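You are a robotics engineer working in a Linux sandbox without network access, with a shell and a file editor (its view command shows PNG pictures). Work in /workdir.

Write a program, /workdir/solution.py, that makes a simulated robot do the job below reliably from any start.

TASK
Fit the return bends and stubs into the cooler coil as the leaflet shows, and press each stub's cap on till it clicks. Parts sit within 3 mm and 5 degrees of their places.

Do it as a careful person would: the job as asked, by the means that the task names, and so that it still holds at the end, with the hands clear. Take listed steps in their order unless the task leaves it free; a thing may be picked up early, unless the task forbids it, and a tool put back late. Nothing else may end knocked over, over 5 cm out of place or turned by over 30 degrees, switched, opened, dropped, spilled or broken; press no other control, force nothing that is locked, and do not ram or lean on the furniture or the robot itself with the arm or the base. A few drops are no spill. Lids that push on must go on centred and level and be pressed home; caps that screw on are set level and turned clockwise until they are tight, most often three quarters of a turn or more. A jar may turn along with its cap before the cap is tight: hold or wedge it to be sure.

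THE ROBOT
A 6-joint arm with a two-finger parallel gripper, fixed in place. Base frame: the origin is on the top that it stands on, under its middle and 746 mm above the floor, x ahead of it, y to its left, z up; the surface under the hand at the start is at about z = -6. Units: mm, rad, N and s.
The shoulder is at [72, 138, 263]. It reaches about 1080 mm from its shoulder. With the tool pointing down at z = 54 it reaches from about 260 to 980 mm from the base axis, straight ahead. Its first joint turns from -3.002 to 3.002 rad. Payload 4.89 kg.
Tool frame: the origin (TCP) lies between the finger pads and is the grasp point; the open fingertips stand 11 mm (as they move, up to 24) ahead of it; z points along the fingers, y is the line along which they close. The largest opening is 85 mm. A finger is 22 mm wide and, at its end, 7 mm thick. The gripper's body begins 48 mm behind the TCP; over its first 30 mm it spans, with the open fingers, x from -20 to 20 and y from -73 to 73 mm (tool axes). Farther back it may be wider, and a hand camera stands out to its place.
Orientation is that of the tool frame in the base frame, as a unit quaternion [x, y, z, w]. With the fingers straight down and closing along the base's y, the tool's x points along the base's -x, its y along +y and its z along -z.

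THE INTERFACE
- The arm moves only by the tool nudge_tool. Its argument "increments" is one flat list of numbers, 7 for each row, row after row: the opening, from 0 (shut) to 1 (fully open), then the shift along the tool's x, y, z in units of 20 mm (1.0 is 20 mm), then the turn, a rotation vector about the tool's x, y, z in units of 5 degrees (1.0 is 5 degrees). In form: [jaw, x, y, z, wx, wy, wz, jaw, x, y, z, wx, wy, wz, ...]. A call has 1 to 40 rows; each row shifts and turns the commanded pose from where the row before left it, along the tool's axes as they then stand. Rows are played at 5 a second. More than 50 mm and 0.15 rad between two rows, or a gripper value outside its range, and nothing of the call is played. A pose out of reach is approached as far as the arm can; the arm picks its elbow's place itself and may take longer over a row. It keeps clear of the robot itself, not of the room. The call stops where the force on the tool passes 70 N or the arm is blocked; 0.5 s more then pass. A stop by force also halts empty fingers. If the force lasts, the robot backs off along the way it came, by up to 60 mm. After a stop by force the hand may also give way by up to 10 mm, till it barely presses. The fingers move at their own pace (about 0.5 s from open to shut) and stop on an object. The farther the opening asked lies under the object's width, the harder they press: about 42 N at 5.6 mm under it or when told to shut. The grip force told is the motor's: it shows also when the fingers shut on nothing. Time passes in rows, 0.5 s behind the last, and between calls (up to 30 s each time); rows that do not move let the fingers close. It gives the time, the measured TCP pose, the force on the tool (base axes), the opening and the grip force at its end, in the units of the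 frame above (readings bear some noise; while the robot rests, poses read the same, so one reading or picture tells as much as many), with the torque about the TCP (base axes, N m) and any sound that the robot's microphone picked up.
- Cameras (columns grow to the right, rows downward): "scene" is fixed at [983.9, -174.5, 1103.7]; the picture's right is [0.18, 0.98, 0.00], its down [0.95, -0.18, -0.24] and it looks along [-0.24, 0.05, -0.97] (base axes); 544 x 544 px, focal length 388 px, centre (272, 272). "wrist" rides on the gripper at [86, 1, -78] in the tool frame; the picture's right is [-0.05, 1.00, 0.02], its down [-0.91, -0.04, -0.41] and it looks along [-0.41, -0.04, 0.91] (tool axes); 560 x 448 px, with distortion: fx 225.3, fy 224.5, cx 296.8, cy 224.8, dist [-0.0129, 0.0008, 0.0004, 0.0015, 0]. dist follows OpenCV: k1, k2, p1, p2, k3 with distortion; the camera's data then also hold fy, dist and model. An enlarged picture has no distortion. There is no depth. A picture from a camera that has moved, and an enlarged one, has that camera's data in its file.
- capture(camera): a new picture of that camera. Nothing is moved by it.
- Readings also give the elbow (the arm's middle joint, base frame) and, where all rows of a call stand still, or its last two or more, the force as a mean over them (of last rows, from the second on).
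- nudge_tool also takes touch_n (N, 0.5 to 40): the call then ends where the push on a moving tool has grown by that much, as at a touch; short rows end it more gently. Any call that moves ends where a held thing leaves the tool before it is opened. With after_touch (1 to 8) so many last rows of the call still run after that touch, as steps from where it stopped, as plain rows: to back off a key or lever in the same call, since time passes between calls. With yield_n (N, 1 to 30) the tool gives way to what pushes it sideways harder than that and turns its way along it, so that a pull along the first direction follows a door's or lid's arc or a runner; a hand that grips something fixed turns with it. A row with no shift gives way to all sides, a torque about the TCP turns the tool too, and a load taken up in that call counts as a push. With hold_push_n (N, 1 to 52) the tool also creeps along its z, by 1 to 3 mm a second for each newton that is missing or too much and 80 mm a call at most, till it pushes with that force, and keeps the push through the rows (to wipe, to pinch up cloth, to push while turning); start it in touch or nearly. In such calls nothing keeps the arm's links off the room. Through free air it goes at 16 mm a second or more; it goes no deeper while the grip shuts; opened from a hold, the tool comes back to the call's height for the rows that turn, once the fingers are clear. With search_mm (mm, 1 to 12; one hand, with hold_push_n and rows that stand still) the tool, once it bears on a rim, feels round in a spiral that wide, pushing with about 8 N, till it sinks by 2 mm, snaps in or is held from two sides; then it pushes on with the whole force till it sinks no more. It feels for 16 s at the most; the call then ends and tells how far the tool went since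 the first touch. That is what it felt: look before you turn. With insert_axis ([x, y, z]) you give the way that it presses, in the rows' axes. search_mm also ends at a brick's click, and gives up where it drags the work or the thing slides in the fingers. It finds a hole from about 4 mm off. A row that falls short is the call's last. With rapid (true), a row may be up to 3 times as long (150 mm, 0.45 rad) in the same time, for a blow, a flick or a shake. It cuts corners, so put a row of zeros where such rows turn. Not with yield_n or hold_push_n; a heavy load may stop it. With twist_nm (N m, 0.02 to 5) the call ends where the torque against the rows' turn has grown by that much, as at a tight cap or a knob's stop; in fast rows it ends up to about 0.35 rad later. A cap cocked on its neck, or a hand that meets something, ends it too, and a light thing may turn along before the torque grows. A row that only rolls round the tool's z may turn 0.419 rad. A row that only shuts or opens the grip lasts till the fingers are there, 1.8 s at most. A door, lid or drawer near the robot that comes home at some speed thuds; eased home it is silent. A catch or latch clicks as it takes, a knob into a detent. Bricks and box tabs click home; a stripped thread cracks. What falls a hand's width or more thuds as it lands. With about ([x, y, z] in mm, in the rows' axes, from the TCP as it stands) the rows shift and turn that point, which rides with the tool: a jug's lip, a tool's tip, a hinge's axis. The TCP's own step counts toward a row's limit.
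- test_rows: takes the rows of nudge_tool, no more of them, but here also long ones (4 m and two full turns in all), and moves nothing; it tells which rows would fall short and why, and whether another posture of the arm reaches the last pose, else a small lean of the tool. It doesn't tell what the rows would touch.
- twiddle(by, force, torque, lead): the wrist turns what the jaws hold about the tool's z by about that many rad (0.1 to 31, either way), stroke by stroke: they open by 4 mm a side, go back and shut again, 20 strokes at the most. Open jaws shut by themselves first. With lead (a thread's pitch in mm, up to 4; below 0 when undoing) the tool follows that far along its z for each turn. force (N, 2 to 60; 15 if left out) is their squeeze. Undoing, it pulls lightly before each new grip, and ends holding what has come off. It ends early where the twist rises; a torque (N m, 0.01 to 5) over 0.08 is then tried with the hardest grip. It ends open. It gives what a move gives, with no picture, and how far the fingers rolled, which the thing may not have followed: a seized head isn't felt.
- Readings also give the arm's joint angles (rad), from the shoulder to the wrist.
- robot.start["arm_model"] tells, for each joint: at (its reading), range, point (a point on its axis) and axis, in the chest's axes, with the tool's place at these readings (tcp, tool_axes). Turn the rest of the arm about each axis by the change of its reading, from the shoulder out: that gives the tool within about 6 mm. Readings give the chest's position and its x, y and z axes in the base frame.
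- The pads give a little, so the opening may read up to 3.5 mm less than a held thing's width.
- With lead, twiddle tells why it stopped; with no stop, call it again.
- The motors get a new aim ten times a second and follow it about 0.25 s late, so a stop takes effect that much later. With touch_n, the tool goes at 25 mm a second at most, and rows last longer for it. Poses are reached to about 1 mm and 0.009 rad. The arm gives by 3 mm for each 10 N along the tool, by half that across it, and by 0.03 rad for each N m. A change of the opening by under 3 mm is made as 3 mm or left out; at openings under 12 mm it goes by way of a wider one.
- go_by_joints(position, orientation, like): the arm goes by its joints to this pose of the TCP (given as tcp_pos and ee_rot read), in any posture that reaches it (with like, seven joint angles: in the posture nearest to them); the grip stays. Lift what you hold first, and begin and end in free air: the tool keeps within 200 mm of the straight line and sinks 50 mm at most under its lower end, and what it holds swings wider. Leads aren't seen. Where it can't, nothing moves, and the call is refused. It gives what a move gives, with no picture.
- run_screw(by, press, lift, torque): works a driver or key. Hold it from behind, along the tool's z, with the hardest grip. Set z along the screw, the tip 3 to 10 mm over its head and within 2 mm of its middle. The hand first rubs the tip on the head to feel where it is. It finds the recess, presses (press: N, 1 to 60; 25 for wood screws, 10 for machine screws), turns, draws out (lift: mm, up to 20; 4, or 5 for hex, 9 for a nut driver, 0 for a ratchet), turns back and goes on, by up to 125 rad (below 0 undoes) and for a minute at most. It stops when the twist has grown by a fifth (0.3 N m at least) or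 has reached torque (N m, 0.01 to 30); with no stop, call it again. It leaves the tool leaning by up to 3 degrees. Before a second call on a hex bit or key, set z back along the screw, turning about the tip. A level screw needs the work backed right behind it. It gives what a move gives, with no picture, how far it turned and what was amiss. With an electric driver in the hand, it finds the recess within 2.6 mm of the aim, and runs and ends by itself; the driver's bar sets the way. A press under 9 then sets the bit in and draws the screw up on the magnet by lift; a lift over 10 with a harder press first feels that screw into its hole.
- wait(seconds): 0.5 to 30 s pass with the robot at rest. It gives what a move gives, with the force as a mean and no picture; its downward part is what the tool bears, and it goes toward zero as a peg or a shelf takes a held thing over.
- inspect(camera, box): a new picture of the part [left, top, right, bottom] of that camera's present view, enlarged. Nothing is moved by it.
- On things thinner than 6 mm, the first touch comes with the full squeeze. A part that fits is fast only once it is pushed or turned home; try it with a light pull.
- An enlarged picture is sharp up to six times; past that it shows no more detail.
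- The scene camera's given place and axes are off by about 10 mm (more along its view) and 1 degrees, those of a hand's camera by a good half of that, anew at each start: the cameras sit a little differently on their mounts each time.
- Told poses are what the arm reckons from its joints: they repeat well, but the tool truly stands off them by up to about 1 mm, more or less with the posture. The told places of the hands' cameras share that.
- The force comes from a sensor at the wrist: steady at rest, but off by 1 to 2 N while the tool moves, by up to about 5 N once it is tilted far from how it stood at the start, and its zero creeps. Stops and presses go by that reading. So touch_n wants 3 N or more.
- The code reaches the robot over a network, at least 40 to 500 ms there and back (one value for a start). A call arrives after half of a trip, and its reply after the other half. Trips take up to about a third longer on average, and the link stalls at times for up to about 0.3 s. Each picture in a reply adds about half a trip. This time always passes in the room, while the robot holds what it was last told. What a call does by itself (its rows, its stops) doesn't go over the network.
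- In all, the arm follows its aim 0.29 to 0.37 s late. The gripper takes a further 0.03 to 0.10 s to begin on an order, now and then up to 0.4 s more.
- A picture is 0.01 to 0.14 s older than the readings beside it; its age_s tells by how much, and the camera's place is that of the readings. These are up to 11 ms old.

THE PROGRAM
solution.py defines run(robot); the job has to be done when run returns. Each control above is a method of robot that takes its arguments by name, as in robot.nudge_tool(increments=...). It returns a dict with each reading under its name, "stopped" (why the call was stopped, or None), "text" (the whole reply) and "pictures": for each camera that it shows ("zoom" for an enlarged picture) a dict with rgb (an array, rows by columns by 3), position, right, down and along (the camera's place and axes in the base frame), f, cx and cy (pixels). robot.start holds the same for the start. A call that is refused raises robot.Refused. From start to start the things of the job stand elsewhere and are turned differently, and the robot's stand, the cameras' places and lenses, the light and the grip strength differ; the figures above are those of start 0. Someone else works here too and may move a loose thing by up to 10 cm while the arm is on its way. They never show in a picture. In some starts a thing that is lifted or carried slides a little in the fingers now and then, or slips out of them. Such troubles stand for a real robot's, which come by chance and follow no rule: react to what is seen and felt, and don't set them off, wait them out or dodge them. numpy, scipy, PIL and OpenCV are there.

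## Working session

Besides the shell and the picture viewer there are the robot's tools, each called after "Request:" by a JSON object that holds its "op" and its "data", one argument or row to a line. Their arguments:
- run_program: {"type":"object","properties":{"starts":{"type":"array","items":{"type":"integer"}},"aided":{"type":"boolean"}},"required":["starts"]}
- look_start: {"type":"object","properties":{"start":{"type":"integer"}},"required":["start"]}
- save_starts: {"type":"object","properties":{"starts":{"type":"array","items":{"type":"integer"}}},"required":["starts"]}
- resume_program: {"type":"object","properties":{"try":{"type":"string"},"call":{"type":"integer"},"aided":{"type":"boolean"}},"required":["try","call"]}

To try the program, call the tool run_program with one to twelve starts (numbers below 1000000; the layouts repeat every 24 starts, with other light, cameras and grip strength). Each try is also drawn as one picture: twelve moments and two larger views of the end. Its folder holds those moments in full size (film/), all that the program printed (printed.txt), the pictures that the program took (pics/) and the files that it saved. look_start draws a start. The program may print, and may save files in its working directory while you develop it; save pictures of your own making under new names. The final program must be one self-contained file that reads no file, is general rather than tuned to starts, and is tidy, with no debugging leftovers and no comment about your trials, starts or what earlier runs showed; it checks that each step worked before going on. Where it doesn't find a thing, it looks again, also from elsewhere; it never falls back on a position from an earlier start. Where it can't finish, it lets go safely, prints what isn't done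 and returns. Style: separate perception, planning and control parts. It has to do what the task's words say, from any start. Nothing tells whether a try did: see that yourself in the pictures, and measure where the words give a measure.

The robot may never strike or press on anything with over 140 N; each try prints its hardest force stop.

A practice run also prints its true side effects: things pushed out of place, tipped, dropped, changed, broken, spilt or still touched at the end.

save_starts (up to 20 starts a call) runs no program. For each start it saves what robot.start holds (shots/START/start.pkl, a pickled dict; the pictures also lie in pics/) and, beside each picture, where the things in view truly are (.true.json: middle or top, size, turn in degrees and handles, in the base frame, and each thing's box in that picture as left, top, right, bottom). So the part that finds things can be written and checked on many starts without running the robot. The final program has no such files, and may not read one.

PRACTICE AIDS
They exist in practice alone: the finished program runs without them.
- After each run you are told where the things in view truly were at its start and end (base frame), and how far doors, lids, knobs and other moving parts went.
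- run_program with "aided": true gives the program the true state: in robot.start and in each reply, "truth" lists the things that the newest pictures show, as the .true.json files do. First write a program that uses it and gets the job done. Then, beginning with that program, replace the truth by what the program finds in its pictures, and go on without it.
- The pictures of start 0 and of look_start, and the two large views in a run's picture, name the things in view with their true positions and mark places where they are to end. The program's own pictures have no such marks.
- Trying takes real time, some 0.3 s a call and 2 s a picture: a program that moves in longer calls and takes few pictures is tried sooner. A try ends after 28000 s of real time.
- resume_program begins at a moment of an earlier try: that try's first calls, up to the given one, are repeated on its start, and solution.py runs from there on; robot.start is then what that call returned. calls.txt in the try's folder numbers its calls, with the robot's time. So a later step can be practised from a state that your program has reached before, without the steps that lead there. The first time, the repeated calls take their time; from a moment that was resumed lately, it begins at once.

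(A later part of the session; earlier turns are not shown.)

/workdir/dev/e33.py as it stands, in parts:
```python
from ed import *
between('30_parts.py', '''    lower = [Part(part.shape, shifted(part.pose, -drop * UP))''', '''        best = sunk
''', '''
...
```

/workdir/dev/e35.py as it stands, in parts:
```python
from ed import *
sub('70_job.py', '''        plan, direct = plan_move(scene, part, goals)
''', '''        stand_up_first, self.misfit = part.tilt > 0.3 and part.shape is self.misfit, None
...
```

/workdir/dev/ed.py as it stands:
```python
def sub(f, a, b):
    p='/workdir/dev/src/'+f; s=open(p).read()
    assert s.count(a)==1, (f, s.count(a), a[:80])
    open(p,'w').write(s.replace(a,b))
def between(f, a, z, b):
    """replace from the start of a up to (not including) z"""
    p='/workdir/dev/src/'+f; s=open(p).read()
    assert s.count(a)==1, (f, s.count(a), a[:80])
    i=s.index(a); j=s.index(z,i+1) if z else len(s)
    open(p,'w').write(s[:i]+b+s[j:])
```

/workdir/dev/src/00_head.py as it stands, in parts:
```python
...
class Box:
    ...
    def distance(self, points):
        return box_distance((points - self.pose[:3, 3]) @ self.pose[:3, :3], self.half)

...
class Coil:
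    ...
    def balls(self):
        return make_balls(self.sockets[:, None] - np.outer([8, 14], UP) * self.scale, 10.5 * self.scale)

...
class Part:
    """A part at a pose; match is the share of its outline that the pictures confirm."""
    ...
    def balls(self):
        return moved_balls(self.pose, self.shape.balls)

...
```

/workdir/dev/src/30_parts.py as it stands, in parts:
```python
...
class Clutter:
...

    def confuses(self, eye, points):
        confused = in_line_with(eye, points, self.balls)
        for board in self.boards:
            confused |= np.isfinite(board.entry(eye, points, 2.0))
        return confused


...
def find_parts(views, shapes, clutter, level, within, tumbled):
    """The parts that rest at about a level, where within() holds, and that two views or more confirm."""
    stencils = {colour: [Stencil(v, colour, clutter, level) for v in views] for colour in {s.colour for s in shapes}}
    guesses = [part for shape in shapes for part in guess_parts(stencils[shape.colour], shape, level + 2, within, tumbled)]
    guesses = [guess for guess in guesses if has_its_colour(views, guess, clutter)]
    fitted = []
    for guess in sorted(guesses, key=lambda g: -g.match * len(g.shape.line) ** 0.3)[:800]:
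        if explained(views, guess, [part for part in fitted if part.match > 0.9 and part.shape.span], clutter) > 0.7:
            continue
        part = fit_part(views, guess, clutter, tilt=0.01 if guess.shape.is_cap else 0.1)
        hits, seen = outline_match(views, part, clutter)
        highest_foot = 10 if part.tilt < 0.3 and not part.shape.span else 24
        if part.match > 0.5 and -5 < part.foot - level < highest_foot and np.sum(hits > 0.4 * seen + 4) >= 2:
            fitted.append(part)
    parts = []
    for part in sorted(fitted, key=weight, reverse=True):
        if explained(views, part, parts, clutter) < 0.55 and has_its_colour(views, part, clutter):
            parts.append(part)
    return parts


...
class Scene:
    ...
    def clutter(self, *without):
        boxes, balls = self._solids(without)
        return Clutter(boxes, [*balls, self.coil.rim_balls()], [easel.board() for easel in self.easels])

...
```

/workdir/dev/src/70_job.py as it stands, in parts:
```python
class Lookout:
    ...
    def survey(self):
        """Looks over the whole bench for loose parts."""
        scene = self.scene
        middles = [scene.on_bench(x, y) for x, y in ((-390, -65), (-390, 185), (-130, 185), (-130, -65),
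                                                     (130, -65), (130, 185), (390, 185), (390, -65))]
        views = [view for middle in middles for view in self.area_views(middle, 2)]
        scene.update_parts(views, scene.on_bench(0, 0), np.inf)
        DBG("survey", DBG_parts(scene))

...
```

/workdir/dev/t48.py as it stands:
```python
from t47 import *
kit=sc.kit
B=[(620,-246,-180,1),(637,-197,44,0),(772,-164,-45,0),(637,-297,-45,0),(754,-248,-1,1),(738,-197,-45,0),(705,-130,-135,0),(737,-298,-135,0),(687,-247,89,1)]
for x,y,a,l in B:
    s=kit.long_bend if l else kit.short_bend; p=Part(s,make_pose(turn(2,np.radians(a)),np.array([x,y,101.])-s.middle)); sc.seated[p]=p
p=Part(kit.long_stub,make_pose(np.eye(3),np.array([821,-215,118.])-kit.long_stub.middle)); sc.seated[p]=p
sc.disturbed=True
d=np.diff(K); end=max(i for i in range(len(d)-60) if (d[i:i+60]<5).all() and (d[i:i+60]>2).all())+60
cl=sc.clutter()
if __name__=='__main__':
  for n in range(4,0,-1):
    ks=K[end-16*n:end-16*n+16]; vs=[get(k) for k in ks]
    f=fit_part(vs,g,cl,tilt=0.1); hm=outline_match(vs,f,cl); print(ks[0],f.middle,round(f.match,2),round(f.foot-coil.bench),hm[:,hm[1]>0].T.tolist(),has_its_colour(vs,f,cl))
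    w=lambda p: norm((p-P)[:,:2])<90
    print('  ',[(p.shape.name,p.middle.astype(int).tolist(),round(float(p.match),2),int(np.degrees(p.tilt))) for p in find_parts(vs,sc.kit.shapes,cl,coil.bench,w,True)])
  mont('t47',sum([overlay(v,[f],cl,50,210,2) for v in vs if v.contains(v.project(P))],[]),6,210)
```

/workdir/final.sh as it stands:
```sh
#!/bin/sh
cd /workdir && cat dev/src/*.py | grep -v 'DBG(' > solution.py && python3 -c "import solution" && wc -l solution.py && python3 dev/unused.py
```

View /workdir/v/t47.png

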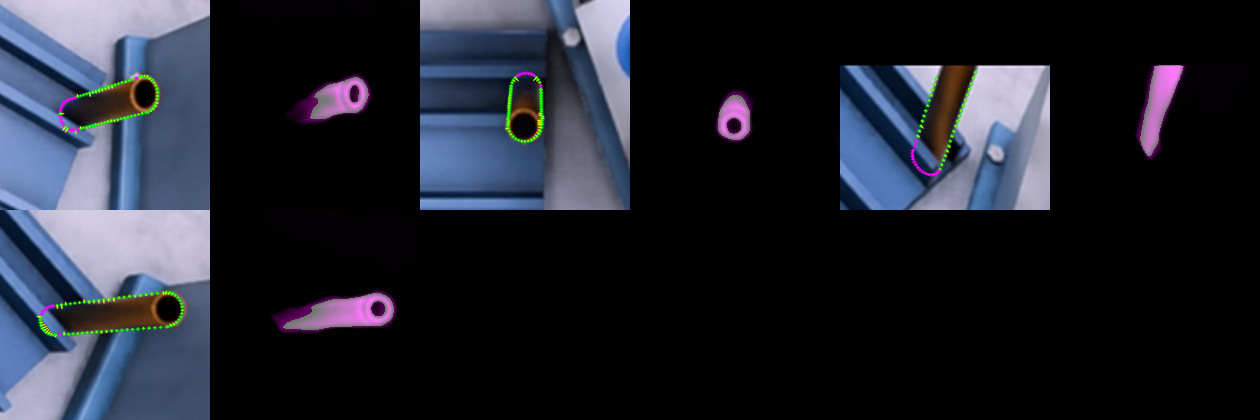

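```bash
cd /workdir/dev; cat > e36.py <<'EOF'
from ed import *
sub('30_parts.py', '''    def confuses(self, eye, points):''', '''    def leaves_room_for(self, part):
        return all(np.mean(box.distance(part.balls()[:, :3]) < -3) < 0.1 for box in self.boxes)

    def confuses(self, eye, points):''')
sub('30_parts.py', '''    for part in sorted(fitted, key=weight, reverse=True):
        if explained''', '''    for part in sorted(filter(clutter.leaves_room_for, fitted), key=weight, reverse=True):
        if explained''')
sub('70_job.py', '''        """Looks over the whole bench for loose parts."""
        scene = self.scene
''', '''        """Looks over the whole bench for loose parts; what was seen before counts for less than what is seen now."""
        scene = self.scene
        scene.parts = [Part(part.shape, part.pose, 0.85 * part.match) for part in scene.parts]
''')
EOF
python3 e36.py; python t48.py; grep -n "def box_distance" -A5 src/00_head.py; grep -n "^ROBOT_STAND" -A3 src/*.py | cut -c1-200; cd ..; ./final.sh
```

```text
724 [ 858.26 -161.16   29.19] 0.73 4 [[76, 78], [57, 78], [60, 78], [5, 28], [42, 61]] True
   [('short stub', [858, -161, 29], 0.73, 1)]
773 [ 858.24 -162.35   29.69] 0.68 5 [[25, 32], [19, 22], [45, 59], [0, 8], [0, 16], [57, 73]] True
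   [('short stub', [857, -162, 29], 0.73, 2), ('short bend', [835, -161, 30], 0.56, 176)]
823 [ 858.27 -161.13   28.53] 0.66 4 [[57, 78], [59, 78], [24, 31], [9, 22], [16, 42], [17, 20]] True
   [('short stub', [858, -161, 28], 0.66, 2), ('short bend', [835, -162, 27], 0.56, 177)]
872 [ 858.69 -162.23   28.89] 0.72 4 [[55, 78], [62, 78], [32, 51], [61, 78], [0, 1]] True
   [('short stub', [858, -162, 28], 0.72, 0)]
103:def box_distance(points, half):
104-    """Signed distance of points from a box about the origin."""
105-    d = np.abs(points) - half
106-    return norm(np.maximum(d, 0)) + np.minimum(functools.reduce(np.maximum, np.moveaxis(d, -1, 0)), 0)
107-
108-
src/40_arm.py:7:ROBOT_STAND = [Box(np.eye(4), (-135, -217, 0), (161, 137, 102)), Box(np.eye(4), (-127, -209, 0), (-53, -135, 1200))]
src/40_arm.py-8-
src/40_arm.py-9-
src/40_arm.py-10-def fingertip(opening):
2714 solution.py
attrs never read set()
longest line 136
```

Request:
{"op": "run_program", "data": {
  "starts": [195,196,197,198,199,200,201,202,203,204,205,212]
}}

```text
start 195: the program ran to its end; ended at 1532 s after 867 calls; force stops 0; side effects: none; picture: runs/034_start195/film.png
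truly, at the start (base frame, mm): long return bend middle [491.0, -100.0, 20.0], turned -67.0 degrees; short return bend middle [722.0, -674.0, 25.0], turned -155.0 degrees; short return bend middle [742.0, -793.0, 20.0], turned 176.0 degrees; short return bend middle [498.0, -791.0, 20.0], turned 4.0 degrees; long return bend middle [816.0, -67.0, 20.0], turned -113.0 degrees; short return bend middle [504.0, -728.0, 20.0], turned -132.0 degrees; short return bend middle [516.0, -396.0, 20.0], turned 107.0 degrees; short return bend middle [516.0, -583.0, 20.0], turned 86.0 degrees; long return bend middle [799.0, -400.0, 20.0], turned -104.0 degrees; short copper stub middle [805.0, 57.0, 22.0], turned -140.0 degrees; long copper stub middle [687.0, -29.0, 42.0], turned -137.0 degrees; red stub cap middle [527.0, -310.0, 1.0], turned -7.0 degrees; blue stub cap middle [458.0, -247.0, 1.0], turned 54.0 degrees; bend rack middle [670.0, -96.0, 2.0], turned 75.0 degrees
truly, at the end (base frame, mm): long return bend middle [620.0, -463.0, 99.0], turned -137.0 degrees; short return bend middle [667.0, -489.0, 99.0], turned 177.0 degrees; short return bend middle [599.0, -414.0, 99.0], turned 88.0 degrees; short return bend middle [742.0, -420.0, 99.0], turned -92.0 degrees; long return bend middle [720.0, -371.0, 99.0], turned -138.0 degrees; short return bend middle [602.0, -318.0, 99.0], turned -92.0 degrees; short return bend middle [675.0, -297.0, 99.0], turned 178.0 degrees; short return bend middle [673.0, -345.0, 99.0], turned 178.0 degrees; long return bend middle [670.0, -417.0, 99.0], turned -47.0 degrees; short copper stub middle [739.0, -492.0, 102.0], turned 173.0 degrees; long copper stub middle [747.0, -301.0, 116.0], turned -152.0 degrees; red stub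 cap middle [739.0, -492.0, 127.0], turned -59.0 degrees; blue stub cap middle [747.0, -301.0, 155.0], turned 69.0 degrees
Looking again: the arm stopped on its way (stopped in row 20: the held thing left the tool; the commanded pose is now the measured one).
Looking again: there is no clear way for the arm.
All parts are fitted.

start 196: the program ran to its end; ended at 1223 s after 691 calls; force stops 0; side effects: none; picture: runs/034_start196/film.png
truly, at the start (base frame, mm): long return bend middle [437.0, -140.0, 24.0], turned 59.0 degrees; short return bend middle [881.0, -402.0, 27.0], turned 92.0 degrees; short return bend middle [896.0, -510.0, 24.0], turned -79.0 degrees; short return bend middle [686.0, -366.0, 24.0], turned -90.0 degrees; long return bend middle [368.0, 10.0, 24.0], turned 39.0 degrees; short return bend middle [957.0, -232.0, 24.0], turned 144.0 degrees; short return bend middle [849.0, -128.0, 24.0], turned -104.0 degrees; short return bend middle [795.0, -378.0, 29.0], turned 27.0 degrees; long return bend middle [423.0, 307.0, 24.0], turned 86.0 degrees; short copper stub middle [353.0, 181.0, 27.0], turned -82.0 degrees; long copper stub middle [447.0, 173.0, 46.0], turned 139.0 degrees; red stub cap middle [509.0, -196.0, 6.0], turned -43.0 degrees; blue stub cap middle [373.0, -179.0, 6.0], turned 144.0 degrees; coil leaflet middle [436.0, -423.0, 125.0], turned 126.0 degrees
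truly, at the end (base frame, mm): long return bend middle [660.0, -122.0, 104.0], turned 175.0 degrees; short return bend middle [716.0, -76.0, 104.0], turned 129.0 degrees; short return bend middle [605.0, -167.0, 104.0], turned -50.0 degrees; short return bend middle [615.0, -66.0, 104.0], turned 40.0 degrees; long return bend middle [667.0, -54.0, 104.0], turned -95.0 degrees; short return bend middle [544.0, -94.0, 104.0], turned 129.0 degrees; short return bend middle [707.0, -177.0, 104.0], turned 40.0 degrees; short return bend middle [584.0, -30.0, 104.0], turned 40.0 degrees; long return bend middle [655.0, -189.0, 104.0], turned -95.0 degrees; short copper stub middle [762.0, -131.0, 106.0], turned -139.0 degrees; long copper stub middle [639.0, 16.0, 121.0], turned 122.0 degrees; red stub cap middle [762.0, -131.0, 131.0], turned -88.0 degrees; blue stub cap middle [639.0, 16.0, 160.0], turned -122.0 degrees
Looking again: the short bend slipped out of the fingers.
Looking again: the arm stopped on its way (stopped in row 31: the held thing left the tool; the commanded pose is now the measured one).
All parts are fitted.

start 197: the program ran to its end; ended at 970 s after 671 calls; force stops 0; side effects: none; picture: runs/034_start197/film.png
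truly, at the start (base frame, mm): long return bend middle [839.0, 84.0, 20.0], turned -82.0 degrees; short return bend middle [427.0, -322.0, 21.0], turned 110.0 degrees; short return bend middle [486.0, -288.0, 21.0], turned 107.0 degrees; short return bend middle [567.0, -592.0, 21.0], turned -148.0 degrees; long return bend middle [865.0, -125.0, 25.0], turned 130.0 degrees; short return bend middle [645.0, -520.0, 21.0], turned 58.0 degrees; short return bend middle [820.0, -329.0, 21.0], turned 62.0 degrees; short return bend middle [475.0, -648.0, 21.0], turned 13.0 degrees; long return bend middle [950.0, -151.0, 25.0], turned -94.0 degrees; short copper stub middle [900.0, -233.0, 23.0], turned -106.0 degrees; long copper stub middle [970.0, -34.0, 42.0], turned 148.0 degrees; red stub cap middle [668.0, -109.0, 2.0], turned 160.0 degrees; blue stub cap middle [1056.0, 22.0, 2.0], turned 155.0 degrees; coil leaflet middle [528.0, 52.0, 121.0], turned 44.0 degrees
truly, at the end (base frame, mm): long return bend middle [686.0, -285.0, 99.0], turned -92.0 degrees; short return bend middle [637.0, -232.0, 99.0], turned -137.0 degrees; short return bend middle [634.0, -333.0, 99.0], turned 133.0 degrees; short return bend middle [773.0, -204.0, 99.0], turned -47.0 degrees; long return bend middle [619.0, -282.0, 99.0], turned 178.0 degrees; short return bend middle [739.0, -236.0, 99.0], turned 134.0 degrees; short return bend middle [735.0, -337.0, 99.0], turned -137.0 degrees; short return bend middle [707.0, -167.0, 99.0], turned 43.0 degrees; long return bend middle [754.0, -286.0, 99.0], turned -2.0 degrees; short copper stub middle [683.0, -385.0, 102.0], turned 179.0 degrees; long copper stub middle [822.0, -256.0, 116.0], turned 134.0 degrees; red stub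 cap middle [683.0, -385.0, 127.0], turned 145.0 degrees; blue stub cap middle [822.0, -256.0, 155.0], turned 124.0 degrees
All parts are fitted.

start 198: the program ran to its end; ended at 1515 s after 832 calls; force stops 0; side effects: none; picture: runs/034_start198/film.png
truly, at the start (base frame, mm): long return bend middle [951.0, 118.0, 18.0], turned -140.0 degrees; short return bend middle [483.0, -276.0, 18.0], turned 73.0 degrees; short return bend middle [359.0, -8.0, 18.0], turned 64.0 degrees; short return bend middle [480.0, -138.0, 23.0], turned 66.0 degrees; long return bend middle [730.0, 402.0, 18.0], turned 44.0 degrees; short return bend middle [265.0, -155.0, 21.0], turned 10.0 degrees; short return bend middle [509.0, 106.0, 18.0], turned 134.0 degrees; short return bend middle [334.0, -291.0, 18.0], turned -94.0 degrees; long return bend middle [992.0, 336.0, 18.0], turned 113.0 degrees; short copper stub middle [878.0, 242.0, 26.0], turned 154.0 degrees; long copper stub middle [850.0, 178.0, 40.0], turned -167.0 degrees; red stub cap middle [518.0, 165.0, 0.0], turned -43.0 degrees; blue stub cap middle [734.0, 345.0, 0.0], turned 126.0 degrees; bend rack middle [424.0, -146.0, 2.0], turned 53.0 degrees
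truly, at the end (base frame, mm): long return bend middle [678.0, 9.0, 95.0], turned 176.0 degrees; short return bend middle [665.0, 59.0, 95.0], turned 131.0 degrees; short return bend middle [659.0, -40.0, 95.0], turned 41.0 degrees; short return bend middle [636.0, 126.0, 95.0], turned 42.0 degrees; long return bend middle [613.0, 13.0, 95.0], turned -93.0 degrees; short return bend middle [566.0, 65.0, 95.0], turned 41.0 degrees; short return bend middle [560.0, -33.0, 95.0], turned 131.0 degrees; short return bend middle [700.0, 89.0, 95.0], turned -49.0 degrees; long return bend middle [547.0, 17.0, 95.0], turned -3.0 degrees; short copper stub middle [606.0, -86.0, 98.0], turned 92.0 degrees; long copper stub middle [746.0, 37.0, 112.0], turned 179.0 degrees; red stub cap middle [606.0, -86.0, 122.0], turned -164.0 degrees; blue stub cap middle [746.0, 37.0, 150.0], turned -92.0 degrees
Looking again: the arm stopped on its way (stopped in row 40: the held thing left the tool; the commanded pose is now the measured one).
Looking again: the long bend slipped out of the fingers.
Looking again: the arm stopped on its way (stopped in row 22: the held thing left the tool; the commanded pose is now the measured one).
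Looking again: the arm stopped on its way (stopped in row 5: the held thing left the tool; the commanded pose is now the measured one).
All parts are fitted.

start 199: the program ran to its end; ended at 1486 s after 980 calls; force stops 0; side effects: none; picture: runs/034_start199/film.png
truly, at the start (base frame, mm): long return bend middle [484.0, 39.0, 17.0], turned 43.0 degrees; short return bend middle [222.0, -322.0, 17.0], turned -63.0 degrees; short return bend middle [198.0, -177.0, 17.0], turned 147.0 degrees; short return bend middle [668.0, -179.0, 17.0], turned 17.0 degrees; long return bend middle [989.0, 193.0, 17.0], turned -76.0 degrees; short return bend middle [344.0, -75.0, 17.0], turned 60.0 degrees; short return bend middle [401.0, 21.0, 17.0], turned 124.0 degrees; short return bend middle [320.0, -35.0, 17.0], turned 50.0 degrees; long return bend middle [571.0, 141.0, 17.0], turned 166.0 degrees; short copper stub middle [870.0, 326.0, 20.0], turned -44.0 degrees; long copper stub middle [864.0, 113.0, 39.0], turned -161.0 degrees; red stub cap middle [636.0, 182.0, -1.0], turned 132.0 degrees; blue stub cap middle [502.0, 100.0, -1.0], turned -64.0 degrees; coil leaflet middle [343.0, 213.0, 129.0], turned 49.0 degrees; bend rack middle [789.0, 127.0, 0.0], turned 6.0 degrees
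truly, at the end (base frame, mm): long return bend middle [506.0, -75.0, 95.0], turned -6.0 degrees; short return bend middle [617.0, -137.0, 95.0], turned 39.0 degrees; short return bend middle [528.0, -27.0, 95.0], turned -141.0 degrees; short return bend middle [518.0, -127.0, 95.0], turned -51.0 degrees; long return bend middle [573.0, -82.0, 95.0], turned -96.0 degrees; short return bend middle [664.0, -8.0, 95.0], turned 129.0 degrees; short return bend middle [627.0, -38.0, 95.0], turned 129.0 degrees; short return bend middle [601.0, 32.0, 95.0], turned -140.0 degrees; long return bend middle [639.0, -89.0, 95.0], turned 174.0 degrees; short copper stub middle [563.0, -181.0, 98.0], turned -134.0 degrees; long copper stub middle [709.0, -62.0, 112.0], turned -177.0 degrees; red stub cap middle [563.0, -181.0, 122.0], turned 102.0 degrees; blue stub cap middle [709.0, -62.0, 150.0], turned -79.0 degrees
Looking again: the short bend slipped out of the fingers.
Looking again: the arm stopped on its way (stopped in row 18: the held thing left the tool; the commanded pose is now the measured one).
Looking again: the short bend slipped out of the fingers.
All parts are fitted.

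start 200: the program ran to its end; ended at 1272 s after 694 calls; force stops 0; side effects: none; picture: runs/034_start200/film.png
truly, at the start (base frame, mm): long return bend middle [570.0, -511.0, 25.0], turned 56.0 degrees; short return bend middle [-123.0, -625.0, 25.0], turned -100.0 degrees; short return bend middle [156.0, -475.0, 25.0], turned -68.0 degrees; short return bend middle [307.0, -780.0, 25.0], turned 27.0 degrees; long return bend middle [575.0, -730.0, 30.0], turned -54.0 degrees; short return bend middle [43.0, -489.0, 25.0], turned 22.0 degrees; short return bend middle [57.0, -790.0, 25.0], turned -165.0 degrees; short return bend middle [-14.0, -464.0, 25.0], turned 86.0 degrees; long return bend middle [485.0, -736.0, 25.0], turned -114.0 degrees; short copper stub middle [802.0, -668.0, 28.0], turned 92.0 degrees; long copper stub middle [697.0, -695.0, 47.0], turned 135.0 degrees; blue stub cap middle [329.0, -526.0, 7.0], turned 171.0 degrees; die set leaflet middle [353.0, 100.0, 131.0], turned 146.0 degrees
truly, at the end (base frame, mm): long return bend middle [322.0, -651.0, 103.0], turned 45.0 degrees; short return bend middle [415.0, -580.0, 103.0], turned 1.0 degrees; short return bend middle [439.0, -650.0, 103.0], turned -90.0 degrees; short return bend middle [252.0, -651.0, 103.0], turned 90.0 degrees; long return bend middle [275.0, -604.0, 103.0], turned -45.0 degrees; short return bend middle [321.0, -580.0, 103.0], turned -180.0 degrees; short return bend middle [392.0, -650.0, 103.0], turned -90.0 degrees; short return bend middle [322.0, -721.0, 103.0], turned -179.0 degrees; long return bend middle [369.0, -697.0, 103.0], turned -45.0 degrees; short copper stub middle [252.0, -722.0, 105.0], turned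 63.0 degrees; red stub cap middle [252.0, -722.0, 130.0], turned -19.0 degrees; blue stub cap middle [439.0, -720.0, 158.0], turned -174.0 degrees
All parts are fitted.

start 201: the program ran to its end; ended at 992 s after 719 calls; force stops 0; side effects: none; picture: runs/034_start201/film.png
truly, at the start (base frame, mm): long return bend middle [693.0, -467.0, 30.0], turned -176.0 degrees; short return bend middle [390.0, -216.0, 27.0], turned -2.0 degrees; short return bend middle [295.0, -272.0, 27.0], turned 172.0 degrees; short return bend middle [327.0, -200.0, 27.0], turned -88.0 degrees; long return bend middle [823.0, -166.0, 27.0], turned -6.0 degrees; short return bend middle [326.0, -517.0, 32.0], turned 179.0 degrees; short return bend middle [401.0, -526.0, 27.0], turned -130.0 degrees; short return bend middle [64.0, -409.0, 27.0], turned 96.0 degrees; long return bend middle [732.0, -242.0, 27.0], turned 39.0 degrees; short copper stub middle [795.0, -279.0, 29.0], turned -133.0 degrees; long copper stub middle [877.0, -415.0, 49.0], turned 84.0 degrees; red stub cap middle [617.0, -228.0, 7.0], turned -11.0 degrees; blue stub cap middle [592.0, -167.0, 7.0], turned -12.0 degrees; coil leaflet middle [481.0, -36.0, 130.0], turned -2.0 degrees; bend rack middle [238.0, -420.0, 8.0], turned 3.0 degrees
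truly, at the end (base frame, mm): long return bend middle [536.0, -435.0, 109.0], turned 136.0 degrees; short return bend middle [583.0, -310.0, 109.0], turned 1.0 degrees; short return bend middle [610.0, -384.0, 109.0], turned 91.0 degrees; short return bend middle [488.0, -461.0, 109.0], turned 1.0 degrees; long return bend middle [486.0, -387.0, 109.0], turned -134.0 degrees; short return bend middle [560.0, -385.0, 109.0], turned 92.0 degrees; short return bend middle [412.0, -389.0, 109.0], turned -89.0 degrees; short return bend middle [484.0, -313.0, 109.0], turned -179.0 degrees; long return bend middle [435.0, -339.0, 109.0], turned -44.0 degrees; short copper stub middle [413.0, -463.0, 111.0], turned -164.0 degrees; long copper stub middle [612.0, -458.0, 126.0], turned 85.0 degrees; red stub cap middle [413.0, -463.0, 137.0], turned 17.0 degrees; blue stub cap middle [612.0, -458.0, 167.0], turned -103.0 degrees
All parts are fitted.

start 202: the program ran to its end; ended at 1000 s after 705 calls; force stops 0; side effects: none; picture: runs/034_start202/film.png
truly, at the start (base frame, mm): long return bend middle [438.0, 32.0, 18.0], turned 13.0 degrees; short return bend middle [898.0, -145.0, 18.0], turned -46.0 degrees; short return bend middle [718.0, -339.0, 21.0], turned 55.0 degrees; short return bend middle [811.0, -516.0, 18.0], turned 48.0 degrees; long return bend middle [456.0, -91.0, 18.0], turned -16.0 degrees; short return bend middle [682.0, -253.0, 18.0], turned 45.0 degrees; short return bend middle [674.0, 53.0, 18.0], turned 174.0 degrees; short return bend middle [595.0, -281.0, 18.0], turned 33.0 degrees; long return bend middle [289.0, -28.0, 18.0], turned 98.0 degrees; short copper stub middle [572.0, 118.0, 20.0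], turned 18.0 degrees; long copper stub middle [365.0, 229.0, 39.0], turned -120.0 degrees; red stub cap middle [485.0, -193.0, 0.0], turned 9.0 degrees; blue stub cap middle [524.0, -252.0, 0.0], turned -121.0 degrees; coil leaflet middle [365.0, -349.0, 126.0], turned 134.0 degrees
truly, at the end (base frame, mm): long return bend middle [638.0, -166.0, 95.0], turned -92.0 degrees; short return bend middle [592.0, -50.0, 95.0], turned 43.0 degrees; short return bend middle [688.0, -151.0, 95.0], turned -137.0 degrees; short return bend middle [560.0, -15.0, 95.0], turned -137.0 degrees; long return bend middle [640.0, -100.0, 95.0], turned -2.0 degrees; short return bend middle [691.0, -52.0, 95.0], turned -47.0 degrees; short return bend middle [525.0, -80.0, 95.0], turned 133.0 degrees; short return bend middle [589.0, -148.0, 95.0], turned -47.0 degrees; long return bend middle [642.0, -34.0, 95.0], turned 88.0 degrees; short copper stub middle [739.0, -103.0, 98.0], turned 2.0 degrees; long copper stub middle [611.0, 33.0, 112.0], turned -150.0 degrees; red stub cap middle [739.0, -103.0, 122.0], turned -21.0 degrees; blue stub cap middle [611.0, 33.0, 150.0], turned -151.0 degrees
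Looking again: the arm stopped on its way (stopped in row 11: the held thing left the tool; the commanded pose is now the measured one).
All parts are fitted.

start 203: the program ran to its end; ended at 1083 s after 784 calls; force stops 0; side effects: none; picture: runs/034_start203/film.png
truly, at the start (base frame, mm): long return bend middle [403.0, -114.0, 29.0], turned 119.0 degrees; short return bend middle [310.0, 115.0, 24.0], turned 9.0 degrees; short return bend middle [824.0, 271.0, 29.0], turned 126.0 degrees; short return bend middle [856.0, 436.0, 27.0], turned 30.0 degrees; long return bend middle [456.0, 280.0, 24.0], turned -100.0 degrees; short return bend middle [375.0, 95.0, 24.0], turned 51.0 degrees; short return bend middle [578.0, -90.0, 24.0], turned -121.0 degrees; short return bend middle [285.0, -14.0, 24.0], turned -13.0 degrees; long return bend middle [401.0, -4.0, 27.0], turned -65.0 degrees; short copper stub middle [639.0, 437.0, 27.0], turned -79.0 degrees; long copper stub middle [407.0, -62.0, 46.0], turned -152.0 degrees; red stub cap middle [682.0, 228.0, 6.0], turned -132.0 degrees; blue stub cap middle [535.0, 256.0, 6.0], turned 44.0 degrees; coil leaflet middle [283.0, 322.0, 123.0], turned 42.0 degrees; bend rack middle [783.0, 333.0, 6.0], turned 32.0 degrees
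truly, at the end (base frame, mm): long return bend middle [558.0, 91.0, 104.0], turned 94.0 degrees; short return bend middle [504.0, 139.0, 104.0], turned 48.0 degrees; short return bend middle [637.0, 181.0, 104.0], turned 138.0 degrees; short return bend middle [605.0, 145.0, 104.0], turned -41.0 degrees; long return bend middle [490.0, 87.0, 104.0], turned -176.0 degrees; short return bend middle [568.0, 210.0, 104.0], turned 49.0 degrees; short return bend middle [510.0, 37.0, 104.0], turned 138.0 degrees; short return bend middle [611.0, 44.0, 104.0], turned 48.0 degrees; long return bend middle [625.0, 95.0, 104.0], turned 4.0 degrees; short copper stub middle [564.0, -10.0, 106.0], turned -124.0 degrees; long copper stub middle [691.0, 133.0, 121.0], turned -123.0 degrees; red stub cap middle [564.0, -10.0, 131.0], turned -12.0 degrees; blue stub cap middle [691.0, 133.0, 160.0], turned 90.0 degrees
Looking again: the arm stopped on its way (stopped in row 7: the held thing left the tool; the commanded pose is now the measured one).
Looking again: the arm stopped on its way (stopped in row 8: the held thing left the tool; the commanded pose is now the measured one).
All parts are fitted.

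start 204: the program ran to its end; ended at 1908 s after 1146 calls; force stops 0; side effects: none; picture: runs/034_start204/film.png
truly, at the start (base frame, mm): long return bend middle [1071.0, -32.0, 23.0], turned 44.0 degrees; short return bend middle [361.0, -593.0, 23.0], turned 65.0 degrees; short return bend middle [560.0, -593.0, 23.0], turned 28.0 degrees; short return bend middle [509.0, -378.0, 28.0], turned 48.0 degrees; long return bend middle [931.0, -144.0, 28.0], turned -37.0 degrees; short return bend middle [393.0, -271.0, 23.0], turned -68.0 degrees; short return bend middle [563.0, -443.0, 28.0], turned 51.0 degrees; short return bend middle [490.0, -512.0, 28.0], turned 53.0 degrees; long return bend middle [915.0, -220.0, 28.0], turned -124.0 degrees; short copper stub middle [822.0, -364.0, 25.0], turned -165.0 degrees; long copper stub middle [967.0, -96.0, 45.0], turned 138.0 degrees; red stub cap middle [877.0, -283.0, 5.0], turned 127.0 degrees; blue stub cap middle [645.0, -126.0, 5.0], turned 32.0 degrees; bend rack middle [495.0, -464.0, 6.0], turned 49.0 degrees
truly, at the end (base frame, mm): long return bend middle [747.0, -312.0, 101.0], turned 174.0 degrees; short return bend middle [708.0, -191.0, 101.0], turned -141.0 degrees; short return bend middle [735.0, -261.0, 101.0], turned -51.0 degrees; short return bend middle [625.0, -350.0, 101.0], turned -51.0 degrees; long return bend middle [680.0, -305.0, 101.0], turned -96.0 degrees; short return bend middle [725.0, -360.0, 101.0], turned -141.0 degrees; short return bend middle [636.0, -251.0, 101.0], turned -141.0 degrees; short return bend middle [771.0, -231.0, 101.0], turned 130.0 degrees; long return bend middle [614.0, -299.0, 101.0], turned 174.0 degrees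; short copper stub middle [671.0, -405.0, 103.0], turned 30.0 degrees; long copper stub middle [816.0, -286.0, 118.0], turned 123.0 degrees; red stub cap middle [671.0, -405.0, 128.0], turned -115.0 degrees; blue stub cap middle [816.0, -286.0, 156.0], turned 76.0 degrees
Looking again: the arm stopped on its way (stopped in row 3: the held thing left the tool; the commanded pose is now the measured one).
Looking again: the long bend slipped out of the fingers.
Looking again: the arm stopped on its way (stopped in row 11: the held thing left the tool; the commanded pose is now the measured one).
Looking again: the short bend slipped out of the fingers.
Looking again: the arm stopped on its way (stopped in row 39: the held thing left the tool; the commanded pose is now the measured one).
Looking again: the short bend slipped out of the fingers.
Looking again: the arm stopped on its way (stopped in row 21: the held thing left the tool; the commanded pose is now the measured one).
Looking again: there is no place to set the short bend down.
Looking again: there is no place to set the short bend down.
All parts are fitted.

start 205: the program ran to its end; ended at 1234 s after 843 calls; force stops 0; side effects: none; picture: runs/034_start205/film.png
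truly, at the start (base frame, mm): long return bend middle [887.0, 249.0, 21.0], turned 179.0 degrees; short return bend middle [689.0, -402.0, 21.0], turned -105.0 degrees; short return bend middle [312.0, -381.0, 21.0], turned -35.0 degrees; short return bend middle [567.0, -236.0, 24.0], turned -1.0 degrees; long return bend middle [702.0, 63.0, 21.0], turned -54.0 degrees; short return bend middle [465.0, -516.0, 21.0], turned -31.0 degrees; short return bend middle [521.0, -569.0, 21.0], turned -92.0 degrees; short return bend middle [477.0, -189.0, 21.0], turned 26.0 degrees; long return bend middle [1067.0, -6.0, 21.0], turned -128.0 degrees; short copper stub middle [683.0, 11.0, 24.0], turned 165.0 degrees; long copper stub middle [982.0, 96.0, 43.0], turned 82.0 degrees; red stub cap middle [528.0, -127.0, 3.0], turned -135.0 degrees; blue stub cap middle [776.0, 118.0, 3.0], turned -170.0 degrees; coil leaflet middle [488.0, 105.0, 138.0], turned 50.0 degrees; die set leaflet middle [163.0, 415.0, 138.0], turned -135.0 degrees
truly, at the end (base frame, mm): long return bend middle [713.0, -168.0, 101.0], turned 91.0 degrees; short return bend middle [763.0, -117.0, 101.0], turned -45.0 degrees; short return bend middle [764.0, -218.0, 101.0], turned 46.0 degrees; short return bend middle [663.0, -220.0, 101.0], turned -44.0 degrees; long return bend middle [781.0, -167.0, 101.0], turned 0.0 degrees; short return bend middle [661.0, -119.0, 101.0], turned -134.0 degrees; short return bend middle [796.0, -83.0, 101.0], turned -44.0 degrees; short return bend middle [728.0, -50.0, 101.0], turned 46.0 degrees; long return bend middle [645.0, -169.0, 101.0], turned -179.0 degrees; long copper stub middle [848.0, -133.0, 117.0], turned 52.0 degrees; red stub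 cap middle [714.0, -270.0, 128.0], turned -136.0 degrees; blue stub cap middle [848.0, -133.0, 157.0], turned 146.0 degrees
Looking again: the arm stopped on its way (stopped in row 15: the held thing left the tool; the commanded pose is now the measured one).
All parts are fitted.

start 212: the program ran to its end; ended at 1432 s after 947 calls; force stops 0; side effects: none; picture: runs/034_start212/film.png
truly, at the start (base frame, mm): long return bend middle [915.0, -103.0, 28.0], turned -164.0 degrees; short return bend middle [354.0, -390.0, 23.0], turned -64.0 degrees; short return bend middle [568.0, -204.0, 23.0], turned 45.0 degrees; short return bend middle [655.0, -390.0, 23.0], turned -61.0 degrees; long return bend middle [720.0, 10.0, 23.0], turned 75.0 degrees; short return bend middle [415.0, -609.0, 23.0], turned -54.0 degrees; short return bend middle [345.0, -499.0, 23.0], turned 116.0 degrees; short return bend middle [427.0, -185.0, 23.0], turned -177.0 degrees; long return bend middle [870.0, 138.0, 23.0], turned 159.0 degrees; short copper stub middle [858.0, -162.0, 30.0], turned -151.0 degrees; long copper stub middle [973.0, -44.0, 45.0], turned 164.0 degrees; red stub cap middle [970.0, 130.0, 5.0], turned 25.0 degrees; blue stub cap middle [823.0, 34.0, 5.0], turned -38.0 degrees; coil leaflet middle [406.0, -11.0, 121.0], turned 46.0 degrees
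truly, at the end (base frame, mm): long return bend middle [620.0, -246.0, 102.0], turned 180.0 degrees; short return bend middle [705.0, -130.0, 102.0], turned 44.0 degrees; short return bend middle [737.0, -298.0, 102.0], turned -135.0 degrees; short return bend middle [636.0, -297.0, 102.0], turned -46.0 degrees; long return bend middle [754.0, -248.0, 102.0], turned -1.0 degrees; short return bend middle [738.0, -197.0, 102.0], turned -45.0 degrees; short return bend middle [771.0, -164.0, 102.0], turned 135.0 degrees; short return bend middle [638.0, -196.0, 102.0], turned -136.0 degrees; long return bend middle [688.0, -247.0, 102.0], turned 89.0 degrees; short copper stub middle [686.0, -348.0, 104.0], turned -76.0 degrees; long copper stub middle [822.0, -215.0, 118.0], turned 149.0 degrees; red stub cap middle [686.0, -348.0, 129.0], turned -5.0 degrees; blue stub cap middle [822.0, -215.0, 157.0], turned 8.0 degrees
Looking again: the arm stopped on its way (stopped in row 8: the held thing left the tool; the commanded pose is now the measured one).
Looking again: the arm stopped on its way (stopped in row 31: the held thing left the tool; the commanded pose is now the measured one).
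Looking again: the arm stopped on its way (stopped in row 14: the held thing left the tool; the commanded pose is now the measured one).
All parts are fitted.
```

```bash
cd /workdir && ls -la solution.py && wc -l solution.py && python3 -m py_compile solution.py && echo compiled && (cat dev/src/*.py | grep -v 'DBG(' | diff -q - solution.py && echo same_as_src); grep -nE 'open\(|truth|DBG|imwrite|pickle|np\.load|np\.save' solution.py | head; ls -dt */ | head; ls -dt runs/* 2>/dev/null | head -15
```

```text
-rw-r--r-- 1 agent agent 136088 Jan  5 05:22 solution.py
2714 solution.py
compiled
same_as_src
__pycache__/
runs/
dev/
v/
shots/
pics/
start0/
runs/034_start204
runs/034_start195
runs/034_start212
runs/034_start199
runs/034_start198
runs/034_start205
runs/034_start196
runs/034_start200
runs/034_start203
runs/034_start197
runs/034_start202
runs/034_start201
runs/033_start188
runs/033_start176
runs/033_start191
```

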